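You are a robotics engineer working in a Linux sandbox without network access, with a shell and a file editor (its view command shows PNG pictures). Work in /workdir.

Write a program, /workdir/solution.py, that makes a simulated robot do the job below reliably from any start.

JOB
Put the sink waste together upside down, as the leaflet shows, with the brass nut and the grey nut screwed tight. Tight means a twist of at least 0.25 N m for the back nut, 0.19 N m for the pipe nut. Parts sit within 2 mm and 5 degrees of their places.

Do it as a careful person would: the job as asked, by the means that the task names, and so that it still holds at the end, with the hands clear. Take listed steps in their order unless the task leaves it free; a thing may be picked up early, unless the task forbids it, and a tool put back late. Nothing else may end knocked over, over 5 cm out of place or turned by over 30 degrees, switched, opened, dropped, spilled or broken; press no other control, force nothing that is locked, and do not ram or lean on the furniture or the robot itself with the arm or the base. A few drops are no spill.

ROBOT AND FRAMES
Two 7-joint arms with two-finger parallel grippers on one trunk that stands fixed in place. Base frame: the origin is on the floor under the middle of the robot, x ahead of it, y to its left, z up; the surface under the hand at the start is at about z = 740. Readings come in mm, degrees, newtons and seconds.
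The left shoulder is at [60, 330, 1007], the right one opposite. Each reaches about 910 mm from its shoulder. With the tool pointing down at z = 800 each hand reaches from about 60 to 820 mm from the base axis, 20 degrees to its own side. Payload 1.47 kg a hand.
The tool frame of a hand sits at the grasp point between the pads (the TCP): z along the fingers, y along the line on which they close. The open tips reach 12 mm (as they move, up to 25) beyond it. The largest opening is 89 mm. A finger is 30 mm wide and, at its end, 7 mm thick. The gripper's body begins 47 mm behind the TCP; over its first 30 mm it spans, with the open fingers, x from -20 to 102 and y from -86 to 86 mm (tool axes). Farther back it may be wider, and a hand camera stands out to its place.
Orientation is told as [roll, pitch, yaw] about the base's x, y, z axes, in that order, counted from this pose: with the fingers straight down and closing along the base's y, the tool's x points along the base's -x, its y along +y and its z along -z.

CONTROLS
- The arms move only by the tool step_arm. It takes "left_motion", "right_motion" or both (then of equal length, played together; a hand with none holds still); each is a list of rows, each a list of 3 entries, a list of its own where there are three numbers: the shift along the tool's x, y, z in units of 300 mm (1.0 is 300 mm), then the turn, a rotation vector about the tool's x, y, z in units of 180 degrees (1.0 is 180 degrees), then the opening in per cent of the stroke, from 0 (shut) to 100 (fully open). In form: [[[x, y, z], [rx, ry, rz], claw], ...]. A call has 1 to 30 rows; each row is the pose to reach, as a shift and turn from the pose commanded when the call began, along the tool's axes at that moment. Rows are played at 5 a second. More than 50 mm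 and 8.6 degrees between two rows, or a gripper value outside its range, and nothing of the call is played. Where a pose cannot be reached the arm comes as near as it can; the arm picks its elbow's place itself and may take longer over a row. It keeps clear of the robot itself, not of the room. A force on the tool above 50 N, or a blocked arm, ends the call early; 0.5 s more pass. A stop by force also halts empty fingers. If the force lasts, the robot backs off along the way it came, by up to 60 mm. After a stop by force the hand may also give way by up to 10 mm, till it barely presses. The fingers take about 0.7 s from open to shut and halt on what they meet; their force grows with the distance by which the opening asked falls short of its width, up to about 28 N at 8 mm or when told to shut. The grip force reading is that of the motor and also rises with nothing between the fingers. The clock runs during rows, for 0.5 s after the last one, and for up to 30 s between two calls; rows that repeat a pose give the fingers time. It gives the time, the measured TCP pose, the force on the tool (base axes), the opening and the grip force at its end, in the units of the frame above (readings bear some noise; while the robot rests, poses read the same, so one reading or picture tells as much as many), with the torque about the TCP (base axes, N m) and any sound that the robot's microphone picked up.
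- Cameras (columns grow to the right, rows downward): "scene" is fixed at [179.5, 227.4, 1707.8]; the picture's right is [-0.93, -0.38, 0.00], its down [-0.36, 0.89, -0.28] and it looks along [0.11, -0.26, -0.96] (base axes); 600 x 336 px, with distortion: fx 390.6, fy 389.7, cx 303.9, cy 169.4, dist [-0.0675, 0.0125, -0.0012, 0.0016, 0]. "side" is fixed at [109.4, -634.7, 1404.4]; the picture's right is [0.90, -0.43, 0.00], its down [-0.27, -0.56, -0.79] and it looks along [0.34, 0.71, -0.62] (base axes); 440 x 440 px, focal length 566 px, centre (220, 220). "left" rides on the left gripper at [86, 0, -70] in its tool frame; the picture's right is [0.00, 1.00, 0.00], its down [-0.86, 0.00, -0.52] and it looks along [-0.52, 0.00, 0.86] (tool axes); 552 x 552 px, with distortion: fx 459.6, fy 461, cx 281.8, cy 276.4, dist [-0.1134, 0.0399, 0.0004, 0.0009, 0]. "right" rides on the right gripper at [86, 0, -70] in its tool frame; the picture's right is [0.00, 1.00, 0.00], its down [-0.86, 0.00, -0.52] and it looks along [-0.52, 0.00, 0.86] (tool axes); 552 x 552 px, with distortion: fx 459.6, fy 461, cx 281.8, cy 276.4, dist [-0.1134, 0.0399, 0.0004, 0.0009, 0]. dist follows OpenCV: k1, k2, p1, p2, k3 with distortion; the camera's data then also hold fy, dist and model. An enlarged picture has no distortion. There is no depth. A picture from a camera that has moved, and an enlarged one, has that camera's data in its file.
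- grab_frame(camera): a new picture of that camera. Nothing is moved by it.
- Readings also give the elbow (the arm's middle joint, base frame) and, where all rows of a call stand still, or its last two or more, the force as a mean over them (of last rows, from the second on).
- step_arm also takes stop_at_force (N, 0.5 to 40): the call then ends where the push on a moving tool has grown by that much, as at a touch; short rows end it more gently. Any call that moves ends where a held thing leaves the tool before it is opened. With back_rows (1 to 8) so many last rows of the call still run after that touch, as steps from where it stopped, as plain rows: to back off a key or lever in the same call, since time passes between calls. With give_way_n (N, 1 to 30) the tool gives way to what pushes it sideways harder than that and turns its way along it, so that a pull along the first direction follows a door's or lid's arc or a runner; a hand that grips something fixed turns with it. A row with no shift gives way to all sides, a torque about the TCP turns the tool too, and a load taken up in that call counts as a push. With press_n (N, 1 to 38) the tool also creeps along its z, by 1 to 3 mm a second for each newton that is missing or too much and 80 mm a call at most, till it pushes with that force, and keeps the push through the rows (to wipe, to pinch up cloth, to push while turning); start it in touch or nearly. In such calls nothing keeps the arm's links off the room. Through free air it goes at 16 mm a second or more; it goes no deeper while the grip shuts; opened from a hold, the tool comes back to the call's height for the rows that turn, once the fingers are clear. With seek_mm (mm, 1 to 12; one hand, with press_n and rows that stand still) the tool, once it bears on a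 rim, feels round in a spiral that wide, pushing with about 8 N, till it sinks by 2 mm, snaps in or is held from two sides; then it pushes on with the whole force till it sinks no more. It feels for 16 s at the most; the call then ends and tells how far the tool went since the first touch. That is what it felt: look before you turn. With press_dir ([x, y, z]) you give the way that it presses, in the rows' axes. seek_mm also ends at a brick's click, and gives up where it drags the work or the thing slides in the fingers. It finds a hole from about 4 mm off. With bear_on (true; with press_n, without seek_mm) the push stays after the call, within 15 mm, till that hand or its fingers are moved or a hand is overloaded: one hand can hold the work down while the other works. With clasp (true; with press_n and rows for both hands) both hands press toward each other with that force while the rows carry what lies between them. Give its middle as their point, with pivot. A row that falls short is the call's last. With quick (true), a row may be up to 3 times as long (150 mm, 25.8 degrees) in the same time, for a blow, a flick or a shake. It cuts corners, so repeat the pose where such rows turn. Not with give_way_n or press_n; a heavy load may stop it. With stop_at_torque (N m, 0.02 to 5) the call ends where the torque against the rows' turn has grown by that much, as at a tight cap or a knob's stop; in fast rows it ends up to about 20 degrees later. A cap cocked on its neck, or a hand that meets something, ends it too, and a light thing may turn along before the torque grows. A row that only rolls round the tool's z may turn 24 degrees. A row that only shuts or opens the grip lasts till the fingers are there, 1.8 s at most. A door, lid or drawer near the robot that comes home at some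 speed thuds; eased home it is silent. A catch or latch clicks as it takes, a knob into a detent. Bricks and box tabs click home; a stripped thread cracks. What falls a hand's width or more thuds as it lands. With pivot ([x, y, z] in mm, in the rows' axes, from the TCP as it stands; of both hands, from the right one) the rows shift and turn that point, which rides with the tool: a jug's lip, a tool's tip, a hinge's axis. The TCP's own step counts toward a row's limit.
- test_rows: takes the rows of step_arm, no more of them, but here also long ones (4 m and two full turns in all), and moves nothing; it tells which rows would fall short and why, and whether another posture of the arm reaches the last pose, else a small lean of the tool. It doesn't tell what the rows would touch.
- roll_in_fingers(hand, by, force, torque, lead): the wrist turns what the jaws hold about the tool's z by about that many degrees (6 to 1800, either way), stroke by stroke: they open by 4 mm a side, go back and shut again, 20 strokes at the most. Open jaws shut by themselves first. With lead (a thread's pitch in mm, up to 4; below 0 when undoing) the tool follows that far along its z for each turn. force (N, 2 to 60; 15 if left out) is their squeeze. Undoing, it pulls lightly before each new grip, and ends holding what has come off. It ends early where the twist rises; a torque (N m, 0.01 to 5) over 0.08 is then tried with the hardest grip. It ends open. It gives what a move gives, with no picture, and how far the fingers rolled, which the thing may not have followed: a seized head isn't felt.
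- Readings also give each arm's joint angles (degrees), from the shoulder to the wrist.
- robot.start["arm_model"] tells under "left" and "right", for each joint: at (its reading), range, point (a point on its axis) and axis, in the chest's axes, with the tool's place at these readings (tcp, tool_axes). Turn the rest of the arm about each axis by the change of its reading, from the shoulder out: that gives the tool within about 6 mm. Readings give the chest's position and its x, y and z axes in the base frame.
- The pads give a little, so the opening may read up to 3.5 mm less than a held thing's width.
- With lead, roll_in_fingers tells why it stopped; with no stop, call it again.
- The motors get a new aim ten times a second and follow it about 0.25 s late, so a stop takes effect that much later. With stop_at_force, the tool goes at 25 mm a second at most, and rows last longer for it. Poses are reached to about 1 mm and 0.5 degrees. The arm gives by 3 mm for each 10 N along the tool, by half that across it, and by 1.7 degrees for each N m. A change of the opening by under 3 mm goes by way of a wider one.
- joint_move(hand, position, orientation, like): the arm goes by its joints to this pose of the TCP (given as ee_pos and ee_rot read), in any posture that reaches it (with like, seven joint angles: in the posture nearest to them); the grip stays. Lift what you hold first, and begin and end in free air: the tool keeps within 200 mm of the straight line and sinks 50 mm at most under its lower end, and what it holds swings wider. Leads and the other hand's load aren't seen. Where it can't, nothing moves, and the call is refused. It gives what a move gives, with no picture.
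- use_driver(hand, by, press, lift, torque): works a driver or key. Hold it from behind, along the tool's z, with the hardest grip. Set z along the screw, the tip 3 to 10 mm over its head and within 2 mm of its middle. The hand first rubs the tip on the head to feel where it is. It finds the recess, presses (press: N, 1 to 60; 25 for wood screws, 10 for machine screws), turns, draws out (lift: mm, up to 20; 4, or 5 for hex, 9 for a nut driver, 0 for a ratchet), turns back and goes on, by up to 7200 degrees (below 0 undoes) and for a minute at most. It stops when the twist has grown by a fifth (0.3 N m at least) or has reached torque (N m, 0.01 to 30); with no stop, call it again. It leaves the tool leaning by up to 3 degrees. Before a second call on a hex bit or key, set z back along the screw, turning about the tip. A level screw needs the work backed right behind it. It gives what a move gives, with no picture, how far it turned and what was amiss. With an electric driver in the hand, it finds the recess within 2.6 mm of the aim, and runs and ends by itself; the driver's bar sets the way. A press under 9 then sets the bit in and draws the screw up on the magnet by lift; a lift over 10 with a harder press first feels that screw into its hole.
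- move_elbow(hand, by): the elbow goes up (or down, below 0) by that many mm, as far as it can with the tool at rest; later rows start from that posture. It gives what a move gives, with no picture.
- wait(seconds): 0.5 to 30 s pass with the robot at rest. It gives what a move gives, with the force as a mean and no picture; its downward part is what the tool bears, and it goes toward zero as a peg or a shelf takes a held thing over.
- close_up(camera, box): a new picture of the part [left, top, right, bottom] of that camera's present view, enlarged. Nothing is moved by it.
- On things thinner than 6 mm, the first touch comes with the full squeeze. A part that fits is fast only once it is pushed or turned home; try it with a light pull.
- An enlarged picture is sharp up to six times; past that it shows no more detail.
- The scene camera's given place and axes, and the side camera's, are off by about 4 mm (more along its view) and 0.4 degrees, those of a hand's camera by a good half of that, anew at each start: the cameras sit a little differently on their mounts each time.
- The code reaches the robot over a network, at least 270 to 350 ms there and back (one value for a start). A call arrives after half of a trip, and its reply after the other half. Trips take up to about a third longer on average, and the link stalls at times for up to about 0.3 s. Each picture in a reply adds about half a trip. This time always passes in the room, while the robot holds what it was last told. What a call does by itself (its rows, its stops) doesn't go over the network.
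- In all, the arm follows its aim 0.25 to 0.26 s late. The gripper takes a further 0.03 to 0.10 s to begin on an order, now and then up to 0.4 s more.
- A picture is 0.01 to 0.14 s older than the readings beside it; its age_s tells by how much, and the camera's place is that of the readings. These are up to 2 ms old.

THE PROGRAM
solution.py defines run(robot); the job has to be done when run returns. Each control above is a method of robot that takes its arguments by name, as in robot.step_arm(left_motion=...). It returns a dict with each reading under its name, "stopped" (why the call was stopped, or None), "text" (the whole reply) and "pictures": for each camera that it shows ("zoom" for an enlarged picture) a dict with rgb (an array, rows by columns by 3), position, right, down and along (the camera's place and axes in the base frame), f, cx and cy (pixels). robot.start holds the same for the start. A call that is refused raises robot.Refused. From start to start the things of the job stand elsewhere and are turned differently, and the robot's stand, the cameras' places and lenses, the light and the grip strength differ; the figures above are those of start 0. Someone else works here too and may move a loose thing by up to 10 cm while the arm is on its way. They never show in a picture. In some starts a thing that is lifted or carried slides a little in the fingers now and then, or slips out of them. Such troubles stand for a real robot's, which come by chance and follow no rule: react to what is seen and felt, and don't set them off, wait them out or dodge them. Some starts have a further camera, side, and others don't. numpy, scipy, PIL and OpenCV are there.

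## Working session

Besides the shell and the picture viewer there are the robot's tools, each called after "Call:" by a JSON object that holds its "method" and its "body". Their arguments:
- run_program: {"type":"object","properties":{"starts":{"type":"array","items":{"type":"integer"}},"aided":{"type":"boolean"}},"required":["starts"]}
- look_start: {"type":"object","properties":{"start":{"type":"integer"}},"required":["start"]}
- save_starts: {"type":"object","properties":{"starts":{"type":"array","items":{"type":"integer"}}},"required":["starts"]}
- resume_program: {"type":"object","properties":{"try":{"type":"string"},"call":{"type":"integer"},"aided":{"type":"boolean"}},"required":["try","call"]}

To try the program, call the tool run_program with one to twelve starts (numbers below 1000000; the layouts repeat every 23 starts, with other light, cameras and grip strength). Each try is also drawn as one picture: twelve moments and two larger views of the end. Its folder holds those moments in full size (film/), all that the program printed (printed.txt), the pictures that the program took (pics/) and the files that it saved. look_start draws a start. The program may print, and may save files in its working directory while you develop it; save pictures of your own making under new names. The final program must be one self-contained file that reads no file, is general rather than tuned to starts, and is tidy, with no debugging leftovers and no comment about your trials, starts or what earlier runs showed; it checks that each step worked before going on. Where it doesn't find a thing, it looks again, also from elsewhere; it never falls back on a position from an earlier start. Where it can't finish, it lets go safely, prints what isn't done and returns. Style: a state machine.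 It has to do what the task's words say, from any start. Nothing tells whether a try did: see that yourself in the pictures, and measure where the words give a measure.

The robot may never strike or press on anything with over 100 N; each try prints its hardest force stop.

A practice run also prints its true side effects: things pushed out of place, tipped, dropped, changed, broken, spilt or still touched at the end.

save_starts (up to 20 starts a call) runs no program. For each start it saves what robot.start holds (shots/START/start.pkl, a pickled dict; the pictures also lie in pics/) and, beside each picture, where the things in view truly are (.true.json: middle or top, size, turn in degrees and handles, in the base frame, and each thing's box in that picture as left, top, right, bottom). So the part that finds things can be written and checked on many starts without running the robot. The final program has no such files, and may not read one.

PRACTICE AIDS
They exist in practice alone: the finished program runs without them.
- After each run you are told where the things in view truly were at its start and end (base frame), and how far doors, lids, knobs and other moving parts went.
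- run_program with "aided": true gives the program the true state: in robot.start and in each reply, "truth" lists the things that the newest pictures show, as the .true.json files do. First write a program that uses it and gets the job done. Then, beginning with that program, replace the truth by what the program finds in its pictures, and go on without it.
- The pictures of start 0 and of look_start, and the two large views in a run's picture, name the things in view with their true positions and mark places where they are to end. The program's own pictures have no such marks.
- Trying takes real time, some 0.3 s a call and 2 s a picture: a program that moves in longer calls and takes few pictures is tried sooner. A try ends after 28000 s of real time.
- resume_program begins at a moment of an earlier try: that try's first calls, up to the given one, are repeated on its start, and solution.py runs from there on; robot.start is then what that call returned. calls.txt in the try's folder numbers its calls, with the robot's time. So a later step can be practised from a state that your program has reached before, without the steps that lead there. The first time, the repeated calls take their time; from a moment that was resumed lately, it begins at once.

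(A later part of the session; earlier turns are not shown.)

```bash
cd /workdir; cat src/c_vision.py
```

```text
# ---------------------------------------------------------------- pictures

class View:
    """A picture from a hand's camera, with the pose of the camera and of the fingers before it."""

    def __init__(self, picture, hand, gap, mount):
        self.rgb = picture['rgb']
        self.tones = np.sqrt(self.rgb.astype(np.float32) + 4) * 16
        axes = Rotation.from_matrix(np.c_[picture['right'], picture['down'], picture['along']]).as_matrix()
        self.camera = hand @ mount @ hand.inverse() @ Pose(np.array(picture['position'], float), axes)
        self.hand, self.fingers = hand, finger_boxes(gap)
        self.focal = np.array([picture['f'], picture.get('fy', picture['f'])], float)
        self.centre = np.array([picture['cx'], picture['cy']], float)
        self.distortion = picture.get('dist', np.zeros(5))
        self.plans = {}

    def moved(self, hand, gap):
        """The same camera with the hand elsewhere, for telling what it would see."""
        view = copy.copy(self)
        view.camera, view.hand, view.fingers = hand @ self.hand.inverse() @ self.camera, hand, finger_boxes(gap)
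        return view

    @property
    def eye(self):
        return self.camera.p

    def rays(self, pixels):
        flat_pixels = (np.array(pixels) - self.centre) / self.focal
        ideal = cv2.undistortPoints(flat_pixels[:, None], np.eye(3), np.array(self.distortion, float))[:, 0]
        return unit(np.c_[ideal, np.ones(len(ideal))] @ self.camera.R.T)

    def project(self, points):
        q = self.camera.to_local(points)
        x, y = np.moveaxis(q[..., :2] / np.maximum(q[..., 2:], 1.0), -1, 0)
        k1, k2, p1, p2, k3 = self.distortion
        r2 = np.minimum(x * x + y * y, 1.5)
        gain = 1 + r2 * (k1 + r2 * (k2 + r2 * k3))
        return np.stack([x * gain + 2 * p1 * x * y + p2 * (r2 + 2 * x * x),
                         y * gain + p1 * (r2 + 2 * y * y) + 2 * p2 * x * y], -1) * self.focal + self.centre

    def scale(self, point):
        """Pixels per mm at a point."""
        return self.focal[0] / max(self.camera.to_local(point)[2], 20.0)

    def shows(self, points, others=()):
        """Which points are in the picture and hidden neither by the fingers nor by the other parts."""
        pixels = self.project(points)
        seen = ((pixels > 2) & (pixels < np.array(self.rgb.shape[1::-1]) - 3)).all(-1)
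        eye = self.hand.to_local(self.eye)
        rays = self.hand.to_local(points) - eye + 1e-6
        pace = np.moveaxis(1 / rays, -1, 0).astype(np.float32)
        for low, high in self.fingers:
            a, b = ([side * k for side, k in zip((corner - eye).tolist(), pace)] for corner in (low - 0.8, high + 0.8))
            seen &= np.minimum(a, b).max(0) > np.minimum(np.maximum(a, b).min(0), 1.0)
        for part, pose in others:
            seen[seen] = ~part.hides(pose.to_local(points[seen]), pose.to_local(self.eye))
        return seen

    def sample(self, image, pixels):
        pixels = pixels.astype(np.float32)
        return cv2.remap(image, pixels[..., 0], pixels[..., 1], cv2.INTER_LINEAR, borderMode=cv2.BORDER_REPLICATE)

    def plan(self, level):
        """The picture laid on the level plane at that height, in cells of 2 mm.

        Gives the cells' places, their colours, which of them are seen and the edges in 8 directions.
        """
        if level not in self.plans:
            drop = self.eye[2] - level
            middle = self.eye + self.camera.z * drop / max(-self.camera.z[2], 0.5)
            steps = np.arange(-2 * int(0.4 * drop + 25), 2 * int(0.4 * drop + 25))
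            grid = np.dstack(np.meshgrid(middle[0] + steps, middle[1] + steps, [level])).astype(np.float32)
            pixels = self.project(grid)
            blur = max(0.4 * self.scale(middle), 0.3)
            tones = cv2.GaussianBlur(self.sample(cv2.GaussianBlur(self.tones, None, blur), pixels), None, 0.6)
            dx, dy = (cv2.Sobel(tones, cv2.CV_32F, k, 1 - k, scale=0.125) for k in (1, 0))
            xx, yy, xy = (dx * dx).sum(2), (dy * dy).sum(2), (dx * dy).sum(2)
            weight = 1 / (xx + yy + 36)
            cells = grid[::2, ::2]
            seen = self.shows(cells)
            edges = []
            for twice in np.arange(8) * np.pi / 4:
                along = ((yy - xx) * np.cos(twice) - 2 * xy * np.sin(twice)) * weight
                edges.append(cv2.dilate(np.maximum(along, 0).astype(np.float32) ** 3, np.ones((3, 3)))[::2, ::2] * seen)
            edges = np.array(edges)
            self.plans[level] = cells, self.sample(self.rgb, pixels[::2, ::2]), seen, edges - np.roll(edges, 4, 0) / 2
        return self.plans[level]


def shades(rgb):
    r, g, b = np.moveaxis(np.log(rgb.astype(np.float32) + 6), -1, 0)
    return np.stack([r - g, b - g, np.maximum(np.maximum(r, g), b)], -1)


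def likeness(part, rgb):
    """From 0 to 1: how well these colours suit the part."""
    return 1 / (1 + ((((shades(rgb) - part.colour[0]) / part.colour[1]) ** 2).sum(-1) / 2) ** 2)


def measure(view, part, pose, span, others):
    """Looks across each edge of the part for edges in the picture, up to span mm away.

    Gives their offsets in mm, their strengths, and the change of offset with a shift of each point.
    """
    points, tangents, _ = part.sketch(pose, view.eye)
    seen = view.shows(points, others)
    points, tangents = points[seen], tangents[seen]
    if len(points) < 20:
        return None
    scale, pixels = view.scale(part.middle(pose)), view.project(points)
    along = unit(view.project(points + 0.1 * tangents) - pixels)
    normal = along[:, ::-1] * [-1, 1]
    step = 0.5 if span * scale < 12 else 1.0
    reach = np.ceil(span * scale / step) + 4
    offsets = np.arange(-reach, reach + 1) * step
    lines = pixels[:, None] + offsets[:, None] * normal[:, None]
    profile = sum(view.sample(view.tones, lines + k * scale * along[:, None]) for k in (-0.6, -0.2, 0.2, 0.6)) / 4
    profile = cv2.GaussianBlur(profile, (5, 1), 0.5 / step, sigmaY=0.01)
    slope = np.linalg.norm(profile[:, 2:] - profile[:, :-2], axis=2) / (2 * step)
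    before, here, after = slope[:, :-2], slope[:, 1:-1], slope[:, 2:]
    peak = (here > before) & (here >= after)
    where = (offsets[2:-2] + peak * step / 2 * (before - after) / np.minimum(before - 2 * here + after, -1e-6)) / scale
    strength = peak * here ** 2 / (here ** 2 + 25)
    best = np.argsort(-strength, axis=1)[:, :6]
    change = np.stack([((view.project(points + 0.1 * e) - pixels) * normal).sum(1) for e in np.eye(3)], 1)
    sector = (np.round(np.arctan2(along[:, 1], along[:, 0]) * 6 / np.pi) % 6).astype(int)
    share = 1 / np.sqrt(np.bincount(sector)[sector] / len(sector))
    return (np.take_along_axis(where, best, 1), np.take_along_axis(strength, best, 1), change / (0.1 * scale),
            points, share / share.mean())


# What a fit may change: the place on the level, the height as well, or the tilt as well.
SLIDING, RISING, TILTING = 2, 3, 5


def fit(view, part, pose, spans, others, freedom):
    """Moves the part until its edges lie on those of the picture. Gives the pose and a score from 0 to 1."""
    for span in spans:
        found = measure(view, part, pose, span, others)
        if not found:
            return pose, 0.0
        where, strength, change, points, share = found
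        middle = part.middle(pose)
        tilts = np.cross(points - middle, change) @ pose.R[:, :2] / 25
        jacobian = np.c_[change, tilts] * (np.arange(5) < freedom)
        damping = np.eye(5) * len(points) * 1e-4 * span ** 3
        move = np.zeros(5)
        for sigma in np.geomspace(span / 2, max(0.15, span / 8), 12):
            error = where - (jacobian @ move)[:, None]
            weight = strength * np.exp(-0.5 * (error / sigma) ** 2)
            normal = (jacobian.T * weight.sum(1)) @ jacobian + damping
            move += np.linalg.solve(normal, jacobian.T @ (weight * error).sum(1) - damping @ move)
        pose = part.centred(middle + move[:3], turn(np.degrees(pose.R[:, :2] @ move[3:] / 25)) @ pose.z)
    sigma = max(0.25, 0.6 / view.scale(middle))
    return pose, ((strength * np.exp(-0.5 * (error / sigma) ** 2)).max(1) * share).mean()


def colour_match(view, part, pose, others):
    """From 0 to 1: how well the colours where the part is in sight suit it."""
    faces = part.sketch(pose, view.eye)[2]
    faces = faces[view.shows(faces, others)]
    return likeness(part, view.sample(view.rgb, view.project(faces)[None])).mean() if len(faces) else 0.0


def in_sight(view, part, pose, others=()):
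    """The share of the part's near side that a picture shows."""
    return view.shows(part.sketch(pose, view.eye)[2], others).mean()


def leaning(*tilts):
    """Axes all round, for pairs of a tilt and a count."""
    return [turn(heading(a) * tilt) @ UP for tilt, count in tilts for a in np.arange(count) * 360 / count]


STANDING = leaning((0, 1))
PROPPED = leaning((0, 1), (13, 6), (26, 12))
LYING = leaning((93, 48))


def search(view, part, axes, ground, count, region=lambda point: True, possible=lambda pose: True):
    """The poses in a picture that look most like the part resting with one of these axes."""
    rise = -part.lowest(part.centred(np.zeros(3), axes[0]))
    level = 5 * round((ground + rise) / 5)
    cells, rgb, seen, edges = view.plan(level)
    size, rim, colour = int(np.clip(750 / rise, 16, 40)), 45, likeness(part, rgb) * seen
    layers = np.concatenate([edges / 90, colour[None] / 60]).astype(np.float32)
    layers = np.pad(layers, ((0, 0), (rim, rim + size), (rim, rim + size)))
    windows = np.lib.stride_tricks.sliding_window_view(layers, (size, size), (1, 2))
    busy = cv2.blur(np.maximum(edges, 0).max(0), (35, 35)) * cv2.blur(colour, (35, 35))
    hits, chosen = [], []
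    for i, j in product(range(0, len(cells), size), repeat=2):
        middle = cells[i, j] + [size, size, 0]
        if busy[i:i + size, j:j + size].max() < 0.004 or not region(middle):
            continue
        for axis in axes:
            points, tangents, faces = part.sketch(part.centred(middle, axis), view.eye)
            rays = np.vstack([spread(points, 90), spread(faces, 40), spread(points + tangents, 90)]) - view.eye
            marks = (view.eye + rays * (level - view.eye[2]) / rays[:, 2:] - middle)[:, :2]
            run = marks[130:] - marks[:90]
            layer = np.r_[np.round(np.arctan2(run[:, 1], run[:, 0]) * 8 / np.pi).astype(int) % 8, [8] * 40]
            dj, di = np.clip(np.round(marks[:130] / 2), -rim, rim).astype(int).T + rim
            score = windows[layer, i + di, j + dj].sum(0)
            down, right = np.unravel_index(score.argmax(), score.shape)
            hits.append((score.max(), cells[i, j] + [2 * right, 2 * down, 0], axis))
    for score, middle, axis in sorted(hits, key=lambda hit: -hit[0]):
        if len(chosen) == count or score < 0.3:
            break
        if all(np.linalg.norm(middle - part.middle(pose)) > 12 for pose in chosen) and possible(part.centred(middle, axis)):
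            chosen.append(part.centred(middle, axis))
    return chosen


def solve_mount(sightings):
    """The small shift and turn of a hand's camera that brings its sightings of one point together.

    Each sighting is a pose of the hand and the point as seen from there. Gives the correction,
    in the tool's frame, the point, and the largest miss across the line of sight that is left.
    """
    rows, values = [np.c_[np.diag([0.02] * 3 + [10.0] * 3), np.zeros((6, 3))]], [np.zeros(6)]
    for hand, point in sightings:
        sight = hand.to_local(point) - CAMERA.p
        weight = swing(UP, hand.R @ sight).T * [[1], [1], [0.08]]
        rows.append(weight @ np.c_[hand.R, hand.R @ np.cross(np.eye(3), sight).T, -np.eye(3)])
        values.append(-weight @ point)
    rows, values = np.vstack(rows), np.concatenate(values)
    x = np.linalg.lstsq(rows, values, rcond=None)[0]
    R = turn(np.degrees(x[3:6]))
    return Pose(CAMERA.p + x[:3] - R @ CAMERA.p, R), x[6:], np.abs(rows @ x - values)[6:].max()


LIKELY, SEEN, CLEAR, SHARP = 0.25, 0.4, 0.6, 0.72

Sighting = namedtuple('Sighting', 'pose score')
Block = namedtuple('Block', 'top half')


def judge(view, part, pose, spans, others, freedom):
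    """Fits the part if the picture takes in enough of it; the score is for edges and colour together."""
    if in_sight(view, part, pose) < 0.5:
        return Sighting(pose, 0.0)
    pose, score = fit(view, part, pose, spans, others, freedom)
    return Sighting(pose, score * min(1.0, colour_match(view, part, pose, others) / 0.5))


def best(sightings):
    return max(sightings, key=lambda sighting: sighting.score, default=Sighting(None, 0.0))


def best_of(view, part, poses, others=(), freedom=TILTING):
    """The best fit that can be had from these rough poses."""
    freedom = min(freedom, RISING) if part is WASTE else freedom
    tries = sorted((judge(view, part, pose, (4, 2.5), others, freedom) for pose in poses), key=lambda one: -one.score)
    return best(judge(view, part, one.pose, (2, 1.5, 1), others, freedom) for one in tries[:3] if one.score > 0.1)


def refine(view, part, pose, others=(), rounds=3):
    """Fits from near a pose. While the fit is poor it tries other tilts, then other distances too."""
    level = abs(pose.z[2]) < 0.6
    rest = unit(flat(pose.z)) if level else UP * np.sign(pose.z[2])
    axes = [rest] + [swing(UP, rest) @ axis for axis in leaning((5 if part is PIPE else 18, 6 * (part is not WASTE)))]
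    sight = unit(part.middle(pose) - view.eye)
    found = best_of(view, part, [pose, part.centred(part.middle(pose), rest)], others)
    if rounds > 1 and found.score < SHARP:
        start, pivot = found.pose or pose, part.height * (0.5 if level else pose.z[2] > 0)
        poses = [Pose.along(start.p + (start.z - axis) * pivot, axis) for axis in axes]
        found = best([found, best_of(view, part, poses, others)])
    if rounds > 2 and found.score < CLEAR:
        poses = [part.centred(part.middle(pose) + sight * far, axis) for axis in axes for far in (-7, 0, 7)]
        found = best([found, best_of(view, part, poses, others)])
    return found


def triangulate(a, b):
    """Points of the room that two pictures both show."""
    sift = cv2.SIFT_create()
    (marks_a, codes_a), (marks_b, codes_b) = (sift.detectAndCompute(view.rgb.max(2), None) for view in (a, b))
    if min(len(marks_a), len(marks_b)) < 10:
        return np.zeros((0, 3))
    pairs = [m for m, n in cv2.BFMatcher().knnMatch(codes_a, codes_b, k=2) if m.distance < 0.75 * n.distance]
    if not pairs:
        return np.zeros((0, 3))
    u, v = a.rays([marks_a[m.queryIdx].pt for m in pairs]), b.rays([marks_b[m.trainIdx].pt for m in pairs])
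    normal, base = np.cross(u, v), b.eye - a.eye
    depth = (np.cross(base, v) * normal).sum(1) / np.maximum((normal ** 2).sum(1), 1e-9)
    return (a.eye + u * depth[:, None])[(np.abs(unit(normal) @ base) < 3) & (depth > 100) & (depth < 700)]


def plane_through(points, eye):
    """The plane on which most of the points lie, with its z toward the eye, or None."""
    if len(points) < 25:
        return None
    triples = points[np.random.default_rng(0).integers(len(points), size=(400, 3))]
    on = max((np.abs((points - p) @ (unit(cross(q - p, r - p)) + 1e-9)) < 2 for p, q, r in triples
              if np.linalg.norm(cross(q - p, r - p)) > 100), key=np.sum, default=[])
    if np.sum(on) < 25:
        return None
    middle = points[on].mean(0)
    normal = np.linalg.svd(points[on] - middle)[2][2]
    return Pose.along(middle, normal * np.sign(normal @ (eye - middle)))


def board_round(foot, views):
    """The middle, the axes and the half sizes of the plain rectangle on which the waste stands."""
    plans = [view.plan(round(foot[2]))[:3] for view in views]
    places = np.vstack([cells[seen] for cells, _, seen in plans])[:, :2] - foot[:2]
    hues = np.vstack([shades(rgb[seen])[:, :2] for _, rgb, seen in plans])
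    hue = np.median(hues[np.abs(np.hypot(*places.T) - 55) < 10], axis=0)
    alike, seen = np.zeros((2, 500, 500))
    cell = tuple(np.clip(np.round(places / 2).astype(int) + 250, 0, 499).T)
    np.add.at(alike, cell, np.linalg.norm(hues - hue, axis=1) < 0.17)
    np.add.at(seen, cell, 1)
    mask = cv2.morphologyEx((alike > 0.5 * seen).astype(np.uint8), cv2.MORPH_OPEN, np.ones((12, 12)))
    _, labels, sizes, _ = cv2.connectedComponentsWithStats(mask)
    if len(sizes) < 2:
        return None
    inside = (np.argwhere(labels == 1 + sizes[1:, 4].argmax()) - 250.5) * 2
    middle, sides, angle = cv2.minAreaRect(inside.astype(np.float32))
    axes = turn(UP * (angle + 90 * (sides[0] > sides[1])))
    return Block(Pose(foot + np.r_[middle, 0], axes), np.sort(sides) / 2 + 1)
```

```bash
cd /workdir; cat src/d_arm.py src/e_room.py
```

```text
# ---------------------------------------------------------------- the arms

MOST_ROWS = 30

# How a hand gives to each newton from below: up and outward in mm, and by tilting in degrees.
YIELD_DOWN, YIELD_INWARD, YIELD_TILT = 0.6, 0.28, 0.05


class Trouble(Exception):
    """A step did not work."""


class Chain:
    """The joints of an arm: tells which poses it reaches, and in what posture."""

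    def __init__(self, model, chest):
        self.at, self.limits = np.array(model['at']), np.array(model['range'])
        self.points = chest.to_world(np.array(model['point']))
        self.axes = unit(np.array(model['axis']) @ chest.R.T)
        self.tool = chest @ Pose(np.array(model['tcp']), np.array(model['tool_axes']).T)
        self.shoulder = self.points[0]

    def forward(self, joints):
        """The tool's pose, and a point on each joint's axis and its direction."""
        moved, points, axes = IDENTITY, [], []
        for point, axis, angle in zip(self.points, self.axes, joints - self.at):
            points.append(moved.to_world(point))
            axes.append(moved.R @ axis)
            moved = moved @ IDENTITY.turned(axis * angle, point)
        return moved @ self.tool, np.array(points), np.array(axes)

    def spare(self, joints):
        """How far each joint is from its end, or from where the elbow or the wrist is straight."""
        return np.r_[joints - self.limits[:, 0], self.limits[:, 1] - joints, joints[3] - 30, joints[5]]

    def posture(self, pose):
        """Joint angles for the pose with the elbow upright, or None if the arm would be near an end."""
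        facing = azimuth(pose.p - 250 * pose.z - self.shoulder)
        joints = np.array([facing * self.axes[0][2], 0, 0, 100, 0, 95, 0])
        tool, _, axes = self.forward(joints)
        joints[6] = rotvec(swing(pose.z, tool.z) @ pose.R @ tool.R.T) @ axes[6]
        for _ in range(15):
            tool, points, axes = self.forward(joints)
            miss = np.r_[pose.p - tool.p, 200 * np.radians(rotvec(pose.R @ tool.R.T))]
            if np.abs(miss).max() < 1:
                return wrap(joints) if self.spare(wrap(joints)).min() > 15 else None
            jacobian = np.c_[np.cross(axes, tool.p - points), 200 * axes].T * [1, 1, 0, 1, 1, 1, 1]
            step = np.degrees(jacobian.T @ np.linalg.solve(jacobian @ jacobian.T + 50 * np.eye(6), miss))
            joints = joints + step * min(1, 30 / np.abs(step).max())
        return None

    def strain(self, joints):
        """A cost for a posture: it grows near the ends of the arm's reach."""
        return np.inf if joints is None else (np.maximum(40 - self.spare(joints), 0) ** 2).sum() / 200


def effort(joints, other):
    """A cost for going from one posture to another."""
    return np.abs(joints - other).max() / 150


class Link:
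    """The robot and the newest readings that it gave."""

    def __init__(self, robot):
        self.robot, self.readings = robot, robot.start

    def call(self, control, **arguments):
        """Runs a control and tells why it was stopped, if it was."""
        try:
            self.readings = getattr(self.robot, control)(**arguments)
        except self.robot.Refused as refusal:
            raise Trouble(f'{control} was refused: {refusal}') from None
        return self.readings['stopped'] or ''


class Arm:
    """One arm with its hand and its camera."""

    def __init__(self, link, side):
        start = link.robot.start
        self.link, self.side, self.sign = link, side, 1 if side == 'left' else -1
        chest = Pose(np.array(start['chest position']), np.array(start['chest axes']).T)
        self.chain = Chain(start['arm_model'][side], chest)
        self.aim, self.opening, self.mount = self.pose, FULL_GAP, IDENTITY
        self.home = Pose(np.array([300, 520 * self.sign, 1080.0]), tool_axes(180))
        self.lens = View(start['pictures'][side], self.pose, self.gap, IDENTITY)

    def read(self, name):
        return np.array(self.link.readings[f'{self.side}_{name}'], float)

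    @property
    def pose(self):
        axes = Rotation.from_euler('xyz', self.read('ee_rot'), degrees=True).as_matrix() @ FINGERS_DOWN
        return Pose(self.read('ee_pos'), axes)

    @property
    def gap(self):
        return float(self.read('finger_gap'))

    @property
    def joints(self):
        return self.read('joint angles')

    @property
    def lag(self):
        """In free air: what to add to a pose, in its own frame, so that the hand really takes it."""
        return self.pose.inverse() @ self.aim

    def effort(self, joints):
        """A cost for taking that posture; it is higher if the other arm has to make room first."""
        return effort(joints, self.joints) + 2 * (np.linalg.norm(self.aim.p - self.home.p) < 10)

    def follow(self, steps, rest=1, **limits):
        """Plays a row for each step: a pose for the hand or an opening for the fingers. Tells why it was stopped."""
        rows = [(self.aim, self.opening)]
        for step in steps + steps[-1:] * rest:
            rows.append((step, rows[-1][1]) if isinstance(step, Pose) else (rows[-1][0], step))
        for first in range(1, len(rows), MOST_ROWS):
            batch = rows[first:first + MOST_ROWS]
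            moves = [(self.aim.inverse() @ pose, min(opening / FULL_GAP, 1)) for pose, opening in batch]
            motion = [[list(move.p / 300), list(rotvec(move.R) / 180), 100 * share] for move, share in moves]
            stopped = self.link.call('step_arm', **{self.side + '_motion': motion}, **limits)
            self.aim, self.opening = batch[-1]
            if stopped:
                self.aim = self.pose
                return stopped
        return ''

    def move(self, *targets, step=40, opening=None, **options):
        """Goes through the targets on straight lines; a new opening is taken at the first of them."""
        legs = [start.towards(end, step, 8) for start, end in zip((self.aim, *targets), targets)]
        legs[0] += [opening] * (opening not in (None, self.opening))
        return self.follow(sum(legs, []), **options)

    def pushing(self, pose, newtons):
        """What to ask for so that the hand, held fast in a pose, pushes straight down: the arm yields aslant."""
        inward = unit(flat(self.chain.shoulder - pose.p))
        tilted = pose.turned(cross(inward, UP) * YIELD_TILT * newtons, pose.p)
        return tilted.shifted((YIELD_INWARD * inward - YIELD_DOWN * UP) * newtons)

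    def relax(self):
        """Takes off the force with which the hand pushes on something."""
        self.move(self.pose, step=10)

    def seek(self):
        """Feels round for the way down past a rim."""
        self.follow([self.aim], 0, press_n=10, press_dir=list(-self.aim.R[2]), seek_mm=3)
        self.aim = self.pose.shifted(-UP * 0.5 * self.read('contact_force')[2])
        self.relax()

    def settle(self, within=0.5):
        """In free air, takes out what is left between the pose that was asked for and the measured one."""
        target = self.aim
        for _ in range(3):
            miss, askew = self.pose.p - target.p, np.linalg.norm(rotvec(self.pose.R @ target.R.T)) > 0.6
            if np.linalg.norm(miss) < within and not askew:
                return
            self.aim = Pose(self.pose.p - 0.4 * np.clip(miss, -1, 1), self.pose.R if askew else target.R)
            self.move(target, step=20, rest=2)
        if np.linalg.norm(self.pose.p - target.p) > 4:
            self.aim = self.pose
            raise Trouble(f'the {self.side} arm does not get to its place')

    def jump(self, target):
        """Goes by the joints, which also sets the elbow upright again."""
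        joints = self.chain.posture(target)
        if joints is None:
            raise Trouble(f'the {self.side} arm does not reach its place')
        angles = Rotation.from_matrix(target.R @ FINGERS_DOWN).as_euler('xyz', degrees=True)
        if self.link.call('joint_move', hand=self.side, position=list(target.p), orientation=list(angles),
                          like=list(joints)):
            self.aim = self.pose
            raise Trouble(f'the {self.side} arm was stopped on its way')
        self.aim = target

    def open(self, opening):
        self.follow([opening], 2)

    def facing(self, point, axes, distance, aside=0):
        """The tool's pose, with these axes, from which the camera looks at a point."""
        return Pose(point - axes @ CAMERA.to_world(np.array([aside, 0, distance])), axes)

    def look(self, points=None, margin=12):
        """A picture: of the whole view, or enlarged round the points."""
        if points is None:
            picture = self.link.robot.grab_frame(camera=self.side)['pictures'][self.side]
        else:
            lens = self.lens.moved(self.pose, self.gap)
            size, pixels = np.array(lens.rgb.shape[1::-1]) - 1, lens.project(points)
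            half = min(np.ptp(pixels, axis=0).max() / 2 + margin * lens.scale(points[0]), size.min() / 2)
            middle = np.clip((pixels.min(0) + pixels.max(0)) / 2, half, size - half)
            box = [int(edge) for edge in np.r_[middle - half, middle + half]]
            picture = self.link.robot.close_up(camera=self.side, box=box)['pictures']['zoom']
        return View(picture, self.pose, self.gap, self.mount)


# ---------------------------------------------------------------- the room

TABLE = 740.0
BOARD_HEIGHT = 8.0
BAR_HALF = np.array([46.0, 9.0])
TALLEST = BOARD_HEIGHT + PIPE.height
TRUNK = 130.0


class Room:
    """What is known of the table: the parts, the board, the bars under the washers and the leaflet."""

    def __init__(self):
        self.poses, self.stack = {}, [WASTE]
        self.board, self.bars, self.leaflet = None, [], None

    @property
    def foot(self):
        return self.poses[WASTE].p

    @property
    def table(self):
        return self.foot[2] - BOARD_HEIGHT if WASTE in self.poses else TABLE

    @property
    def ceiling(self):
        """A height that no part reaches."""
        return max([self.table + TALLEST] + [part.highest(pose) for part, pose in self.poses.items()])

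    @property
    def anchor(self):
        """The part of the stack that the next part goes over or into."""
        return [part for part in self.stack if part in (WASTE, SEAL, PIPE)][-1]

    @property
    def marker(self):
        """The part by which the stack is known."""
        return BACK_NUT if BACK_NUT in self.stack else WASTE

    @property
    def missing(self):
        return [part for part in PARTS if part not in self.stack]

    @property
    def mouth(self):
        return self.anchor.top(self.poses[self.anchor])

    def others(self, *skip):
        return [(part, pose) for part, pose in self.poses.items() if part not in skip]

    def stacked(self, *skip, shift=0):
        return [(part, self.poses[part].shifted(shift)) for part in self.stack if part not in skip]

    def landing(self, part):
        """Where a part comes to rest when it is put on the stack."""
        return Pose.along(self.foot + UP * (THREADS[part].start if part in THREADS else part.seat))

    def move_stack(self, point):
        """Notes that the stack's axis goes through this point."""
        self.poses.update(self.stacked(shift=flat(point - self.foot)))

    def floor(self, points):
        """The height of the table, the board or a bar under each point; until they are seen, of what may be there."""
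        if not self.board:
            return np.full(len(points), self.table + TALLEST)
        level = np.full(len(points), self.table)
        for top, half in [self.board] + self.bars:
            level[(np.abs(top.to_local(points)[:, :2]) < half + 2).all(1)] = top.p[2]
        return level

    def headroom(self, points):
        return (points[:, 2] - self.floor(points)).min()

    def clearance(self, points, skip=()):
        """How far the points keep from the parts and the leaflet."""
        gaps = [part.distance(pose, points) for part, pose in self.others(*skip)]
        if self.leaflet:
            gaps.append(self.leaflet.to_local(points)[:, 2].min() - 6)
        return min(gaps, default=np.inf)

    def crowding(self, tool, gaps=(FULL_GAP,), skip=()):
        """A cost for the hand being there: near things, near the trunk, or low beyond the board's ends."""
        points = tool.to_world(hand_skin(*gaps))
        headroom = self.headroom(points)
        clearance = self.clearance(points, skip) if headroom > 0.9 else 0
        if clearance < 1.5:
            return np.inf
        cost = (max(14 - clearance, 0) / 6) ** 2 + max(3 - headroom, 0) / 2 + max(TRUNK - points[:, 0].min(), 0) / 10
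        if self.board:
            beyond = np.abs(self.board.top.to_local(points)[:, 1]) - self.board.half[1] - 10
            cost += max(np.minimum(beyond, self.table + 70 - points[:, 2]).max(), 0) / 6
        return cost

    def before_leaflet(self, point, margin=-25):
        return not self.leaflet or self.leaflet.to_local(point)[2] > margin

    def possible(self, part, pose):
        """Whether a part can be there: not in the table, the air, another part or the leaflet's drawings."""
        return (-15 < part.lowest(pose) - self.table < 60 and self.before_leaflet(part.middle(pose), 8)
                and all(other.distance(there, part.points(pose)) > -5 for other, there in self.others(part)))


# ---------------------------------------------------------------- planning

HOVER = 20.0

Choice = namedtuple('Choice', 'cost arm tool joints')
NO_CHOICE = Choice(np.inf, None, None, None)


def cheapest(choices):
    return min(choices, key=lambda choice: choice.cost, default=NO_CHOICE)


def drawn_back(tool):
    """Where a hand waits and looks before it goes round a part of the stack."""
    return tool.shifted(UP * 50 - 65 * flat(tool.z))


def feasible(choice, task):
    if choice.cost == np.inf:
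        raise Trouble(f'there is no way to {task}')
    return choice


class Planner:
    """Chooses the arm and the pose of the hand for looking, picking up, putting down and screwing.

    doubt adds chance to the costs, so that what has failed is not tried the same way again.
    """

    def __init__(self, room):
        self.room, self.doubt, self.dice = room, 0.0, np.random.default_rng(0)

    def choice(self, arm, tool, cost):
        joints = arm.chain.posture(tool) if cost < np.inf else None
        return Choice(cost + arm.chain.strain(joints), arm, tool, joints)

    def chance(self):
        return self.doubt * self.dice.random()

    def nearest(self, choices):
        """The best choice, counting the way to it from where its arm is."""
        return cheapest(choice._replace(cost=choice.cost + choice.arm.effort(choice.joints) + self.chance())
                        for choice in choices if choice.cost < np.inf)

    def vantage(self, arms, point, pitch, distance):
        """A pose from which a camera looks at the point."""
        tools = [(arm, arm.facing(point, tool_axes(yaw, pitch), distance)) for arm in arms for yaw in range(0, 360, 30)]
        choices = (self.choice(arm, tool, self.room.crowding(tool)) for arm, tool in tools)
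        return feasible(self.nearest(choices), 'look at the place')

    def lift(self, part, grip):
        """How far above its landing the part must be let go, for the hand to keep off the stack."""
        points = (self.room.landing(part) @ grip).to_world(hand_skin(*part.gaps))
        margin = 3 if PIPE in self.room.stack else 0.9
        for lift in range(part.drop[0], part.drop[1] + 1):
            if all(other.distance(pose, points + UP * lift) > margin for other, pose in self.room.stacked()):
                return lift
        return np.inf

    def placings(self, arm, part, grip, foot, rise):
        """The ways to stand the held part upright on that foot, coming down from so much higher."""
        skip = self.room.stack + [part]
        tools = [Pose(foot, turn(UP * yaw)) @ grip for yaw in range(0, 360, 15)]
        lows = [self.choice(arm, tool, self.room.crowding(tool, part.gaps, skip)) for tool in tools]
        highs = [self.choice(arm, low.tool.shifted(UP * rise), low.cost) for low in lows]
        return [low._replace(cost=high.cost) for low, high in zip(lows, highs) if high.cost < np.inf]

    def fittings(self, arm, part, grip):
        """The ways to put the held part on the stack."""
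        lift, room = self.lift(part, grip), self.room
        if lift == np.inf:
            return []
        foot = room.landing(part).p + UP * lift
        return self.placings(arm, part, grip, foot, room.mouth[2] + HOVER - foot[2])

    def hover(self, fitting, part, grip):
        """A pose over the stack from which the camera sees the stack's mouth past the held part."""
        room, arm = self.room, fitting.arm
        above = fitting.tool.shifted(UP * (room.mouth[2] + HOVER - (fitting.tool @ grip.inverse()).p[2]))
        rim = room.mouth + np.array([heading(a) * 17 for a in range(0, 360, 15)])
        back = unit(flat(room.mouth - above.to_world(CAMERA.p)))

        def cost(shift):
            tool = above.shifted(shift)
            hidden = 1 - arm.lens.moved(tool, part.width).shows(rim, [(part, tool @ grip.inverse())]).mean()
            return 10 * max(hidden, 0.2) + np.linalg.norm(shift) / 20 + room.crowding(tool, part.gaps, room.stack) + self.chance()

        return above.shifted(min((back * out + UP * up for out in (-15, 0, 15, 30, 45) for up in (0, 20, 40)), key=cost))

    def grips(self, part):
        """The ways to close round a part with the fingers level: cost, height, pitch and the tool's pose."""
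        pose = self.room.poses[part]
        pose = Pose(pose.p, pose.R @ turn(UP * azimuth(pose.R[2])))
        pitches = range(-105, 106, 15) if part is PIPE else (0, 10, -10, 20, -20, 30, -30, 45, -45)
        for rank, height in enumerate(part.grips):
            for pitch, yaw in product(pitches, range(0, 360, 15)):
                tool = pose @ part.grip(height, yaw, pitch)
                slant = angle_between(tool.z, -UP)
                if abs(tool.R[2, 1]) > 0.14 or slant > 60:
                    continue
                if part.distance(pose, tool.to_world(hand_skin(part.opening))) > 3:
                    cost = rank / 2 + (pitch / (45 if part is PIPE else 14)) ** 2 + (slant / 50) ** 2 + 5 * abs(tool.R[2, 1])
                    yield cost + self.room.crowding(tool, part.gaps, [part]) + self.chance(), height, pitch, tool

    def pick(self, arms, part):
        """The best way to take a part; one from which it cannot go on the stack at once comes last."""
        found, fittings = NO_CHOICE, {}
        for cost, height, pitch, tool in sorted(self.grips(part), key=lambda grip: grip[0]):
            if cost >= found.cost:
                break
            for arm in arms:
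                choice = self.choice(arm, tool, cost)
                if choice.cost >= found.cost or arm.chain.posture(tool.shifted(UP * 120)) is None:
                    continue
                if (arm, height, pitch) not in fittings:
                    fittings[arm, height, pitch] = self.fittings(arm, part, part.grip(height, 0, pitch))
                onward = min([way.cost + effort(way.joints, choice.joints) for way in fittings[arm, height, pitch]] + [15])
                total = choice.cost + onward + arm.effort(choice.joints) / 2
                found = cheapest([found, choice._replace(cost=total)])
        return feasible(found, f'take the {part.name}')

    def free_spot(self, arms, arm, part, grip):
        """A way to set the held part down on the board, where both arms reach it if that can be."""
        top, half = self.room.board
        spots = [top.to_world(np.array([x, y, 0]))
                 for x in np.linspace(-1, 1, 5) * (half[0] - 40) for y in np.linspace(-1, 1, 13) * (half[1] - 40)]
        costs = []
        for spot in spots:
            rim = spot + np.array([heading(a) * (part.radius + 22) for a in range(0, 360, 15)] + [UP * 0]) + UP
            gap = self.room.clearance(rim, [part]) if self.room.floor(rim).max() <= spot[2] else 0
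            reach = max(np.linalg.norm(flat(spot - other.chain.shoulder)) for other in arms)
            costs.append(reach / 50 + max(30 - gap, 0) / 10 + self.chance() if gap > 0 else np.inf)
        for k in np.argsort(costs)[:min(12, np.isfinite(costs).sum())]:
            points = (Pose.along(spots[k]) @ grip).to_world(hand_skin(*part.gaps))
            foot = spots[k] + UP * max(spots[k][2] + 1 - points[:, 2].min(), 0)
            choice = self.nearest(way._replace(cost=way.cost + self.room.crowding(way.tool, part.gaps, [part]))
                                  for way in self.placings(arm, part, grip, foot, HOVER))
            if choice.cost < np.inf:
                return choice
        raise Trouble(f'there is no room to set the {part.name} down')

    def stroke(self, arms, nut):
        """The best start for turning a nut clockwise, and the angle through which the hand can turn from it."""
        thread, found = THREADS[nut], (NO_CHOICE, 0)
        tools = [self.room.poses[nut] @ nut.grip(thread.grip, yaw, thread.pitch) for yaw in range(360, 0, -10)]
        costs = [self.room.crowding(tool, nut.gaps, self.room.stack) for tool in tools]
        for arm in arms:
            ways = [self.choice(arm, tool, cost) for tool, cost in zip(tools, costs)] * 2
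            for first in range(len(tools)):
                worst = ways[first].cost
                waiting = self.choice(arm, drawn_back(tools[first]), 0 if worst < np.inf else worst)
                start = waiting.cost + self.chance() + arm.effort(waiting.joints) / 2 if waiting.cost < np.inf else np.inf
                for count in range(1, 25):
                    before, way = ways[first + count - 1:first + count + 1]
                    worst = max(worst, way.cost)
                    if worst == np.inf or np.abs(way.joints - before.joints).max() > 30:
                        break
                    if count >= 4 and start + worst + 40 / count < found[0].cost:
                        found = ways[first]._replace(cost=start + worst + 40 / count), 10 * count
        return feasible(found[0], f'turn the {nut.name}'), found[1]

    def route(self, arm, target, skin, least, swing_over):
        """The poses above the two ends of a way between which the hand, given as points, passes everything.

        The hand keeps above the height least, and goes by its joints if it is to swing over.
        """
        room, ends = self.room, (arm.aim, target)
        lows = [end.to_world(skin)[:, 2].min() for end in ends]
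        inward = 0
        for level in least + np.arange(0, 260, 15):
            start, end = (end.shifted(UP * max(level - low, 0)) for end, low in zip(ends, lows))
            toward_shoulder = unit(flat(arm.chain.shoulder - end.p))
            while swing_over and inward < 150 and arm.chain.posture(end.shifted(toward_shoulder * inward)) is None:
                inward += 30
            end = end.shifted(toward_shoulder * inward)
            last = arm.chain.posture(end)
            if last is None:
                break
            way = [start] + start.towards(end, 15, 8)
            if swing_over:
                first = arm.chain.posture(start)
                first = arm.joints if first is None or effort(first, arm.joints) > 0.6 else first
                way = [arm.chain.forward(joints)[0] for joints in np.linspace(first, last, 12)[1:]]
            points = np.vstack([pose.to_world(skin) for pose in way])
            if min(room.headroom(points), room.clearance(points)) > (25 if swing_over else 15):
                return start, end
        raise Trouble(f'the {arm.side} arm has no clear way')
```

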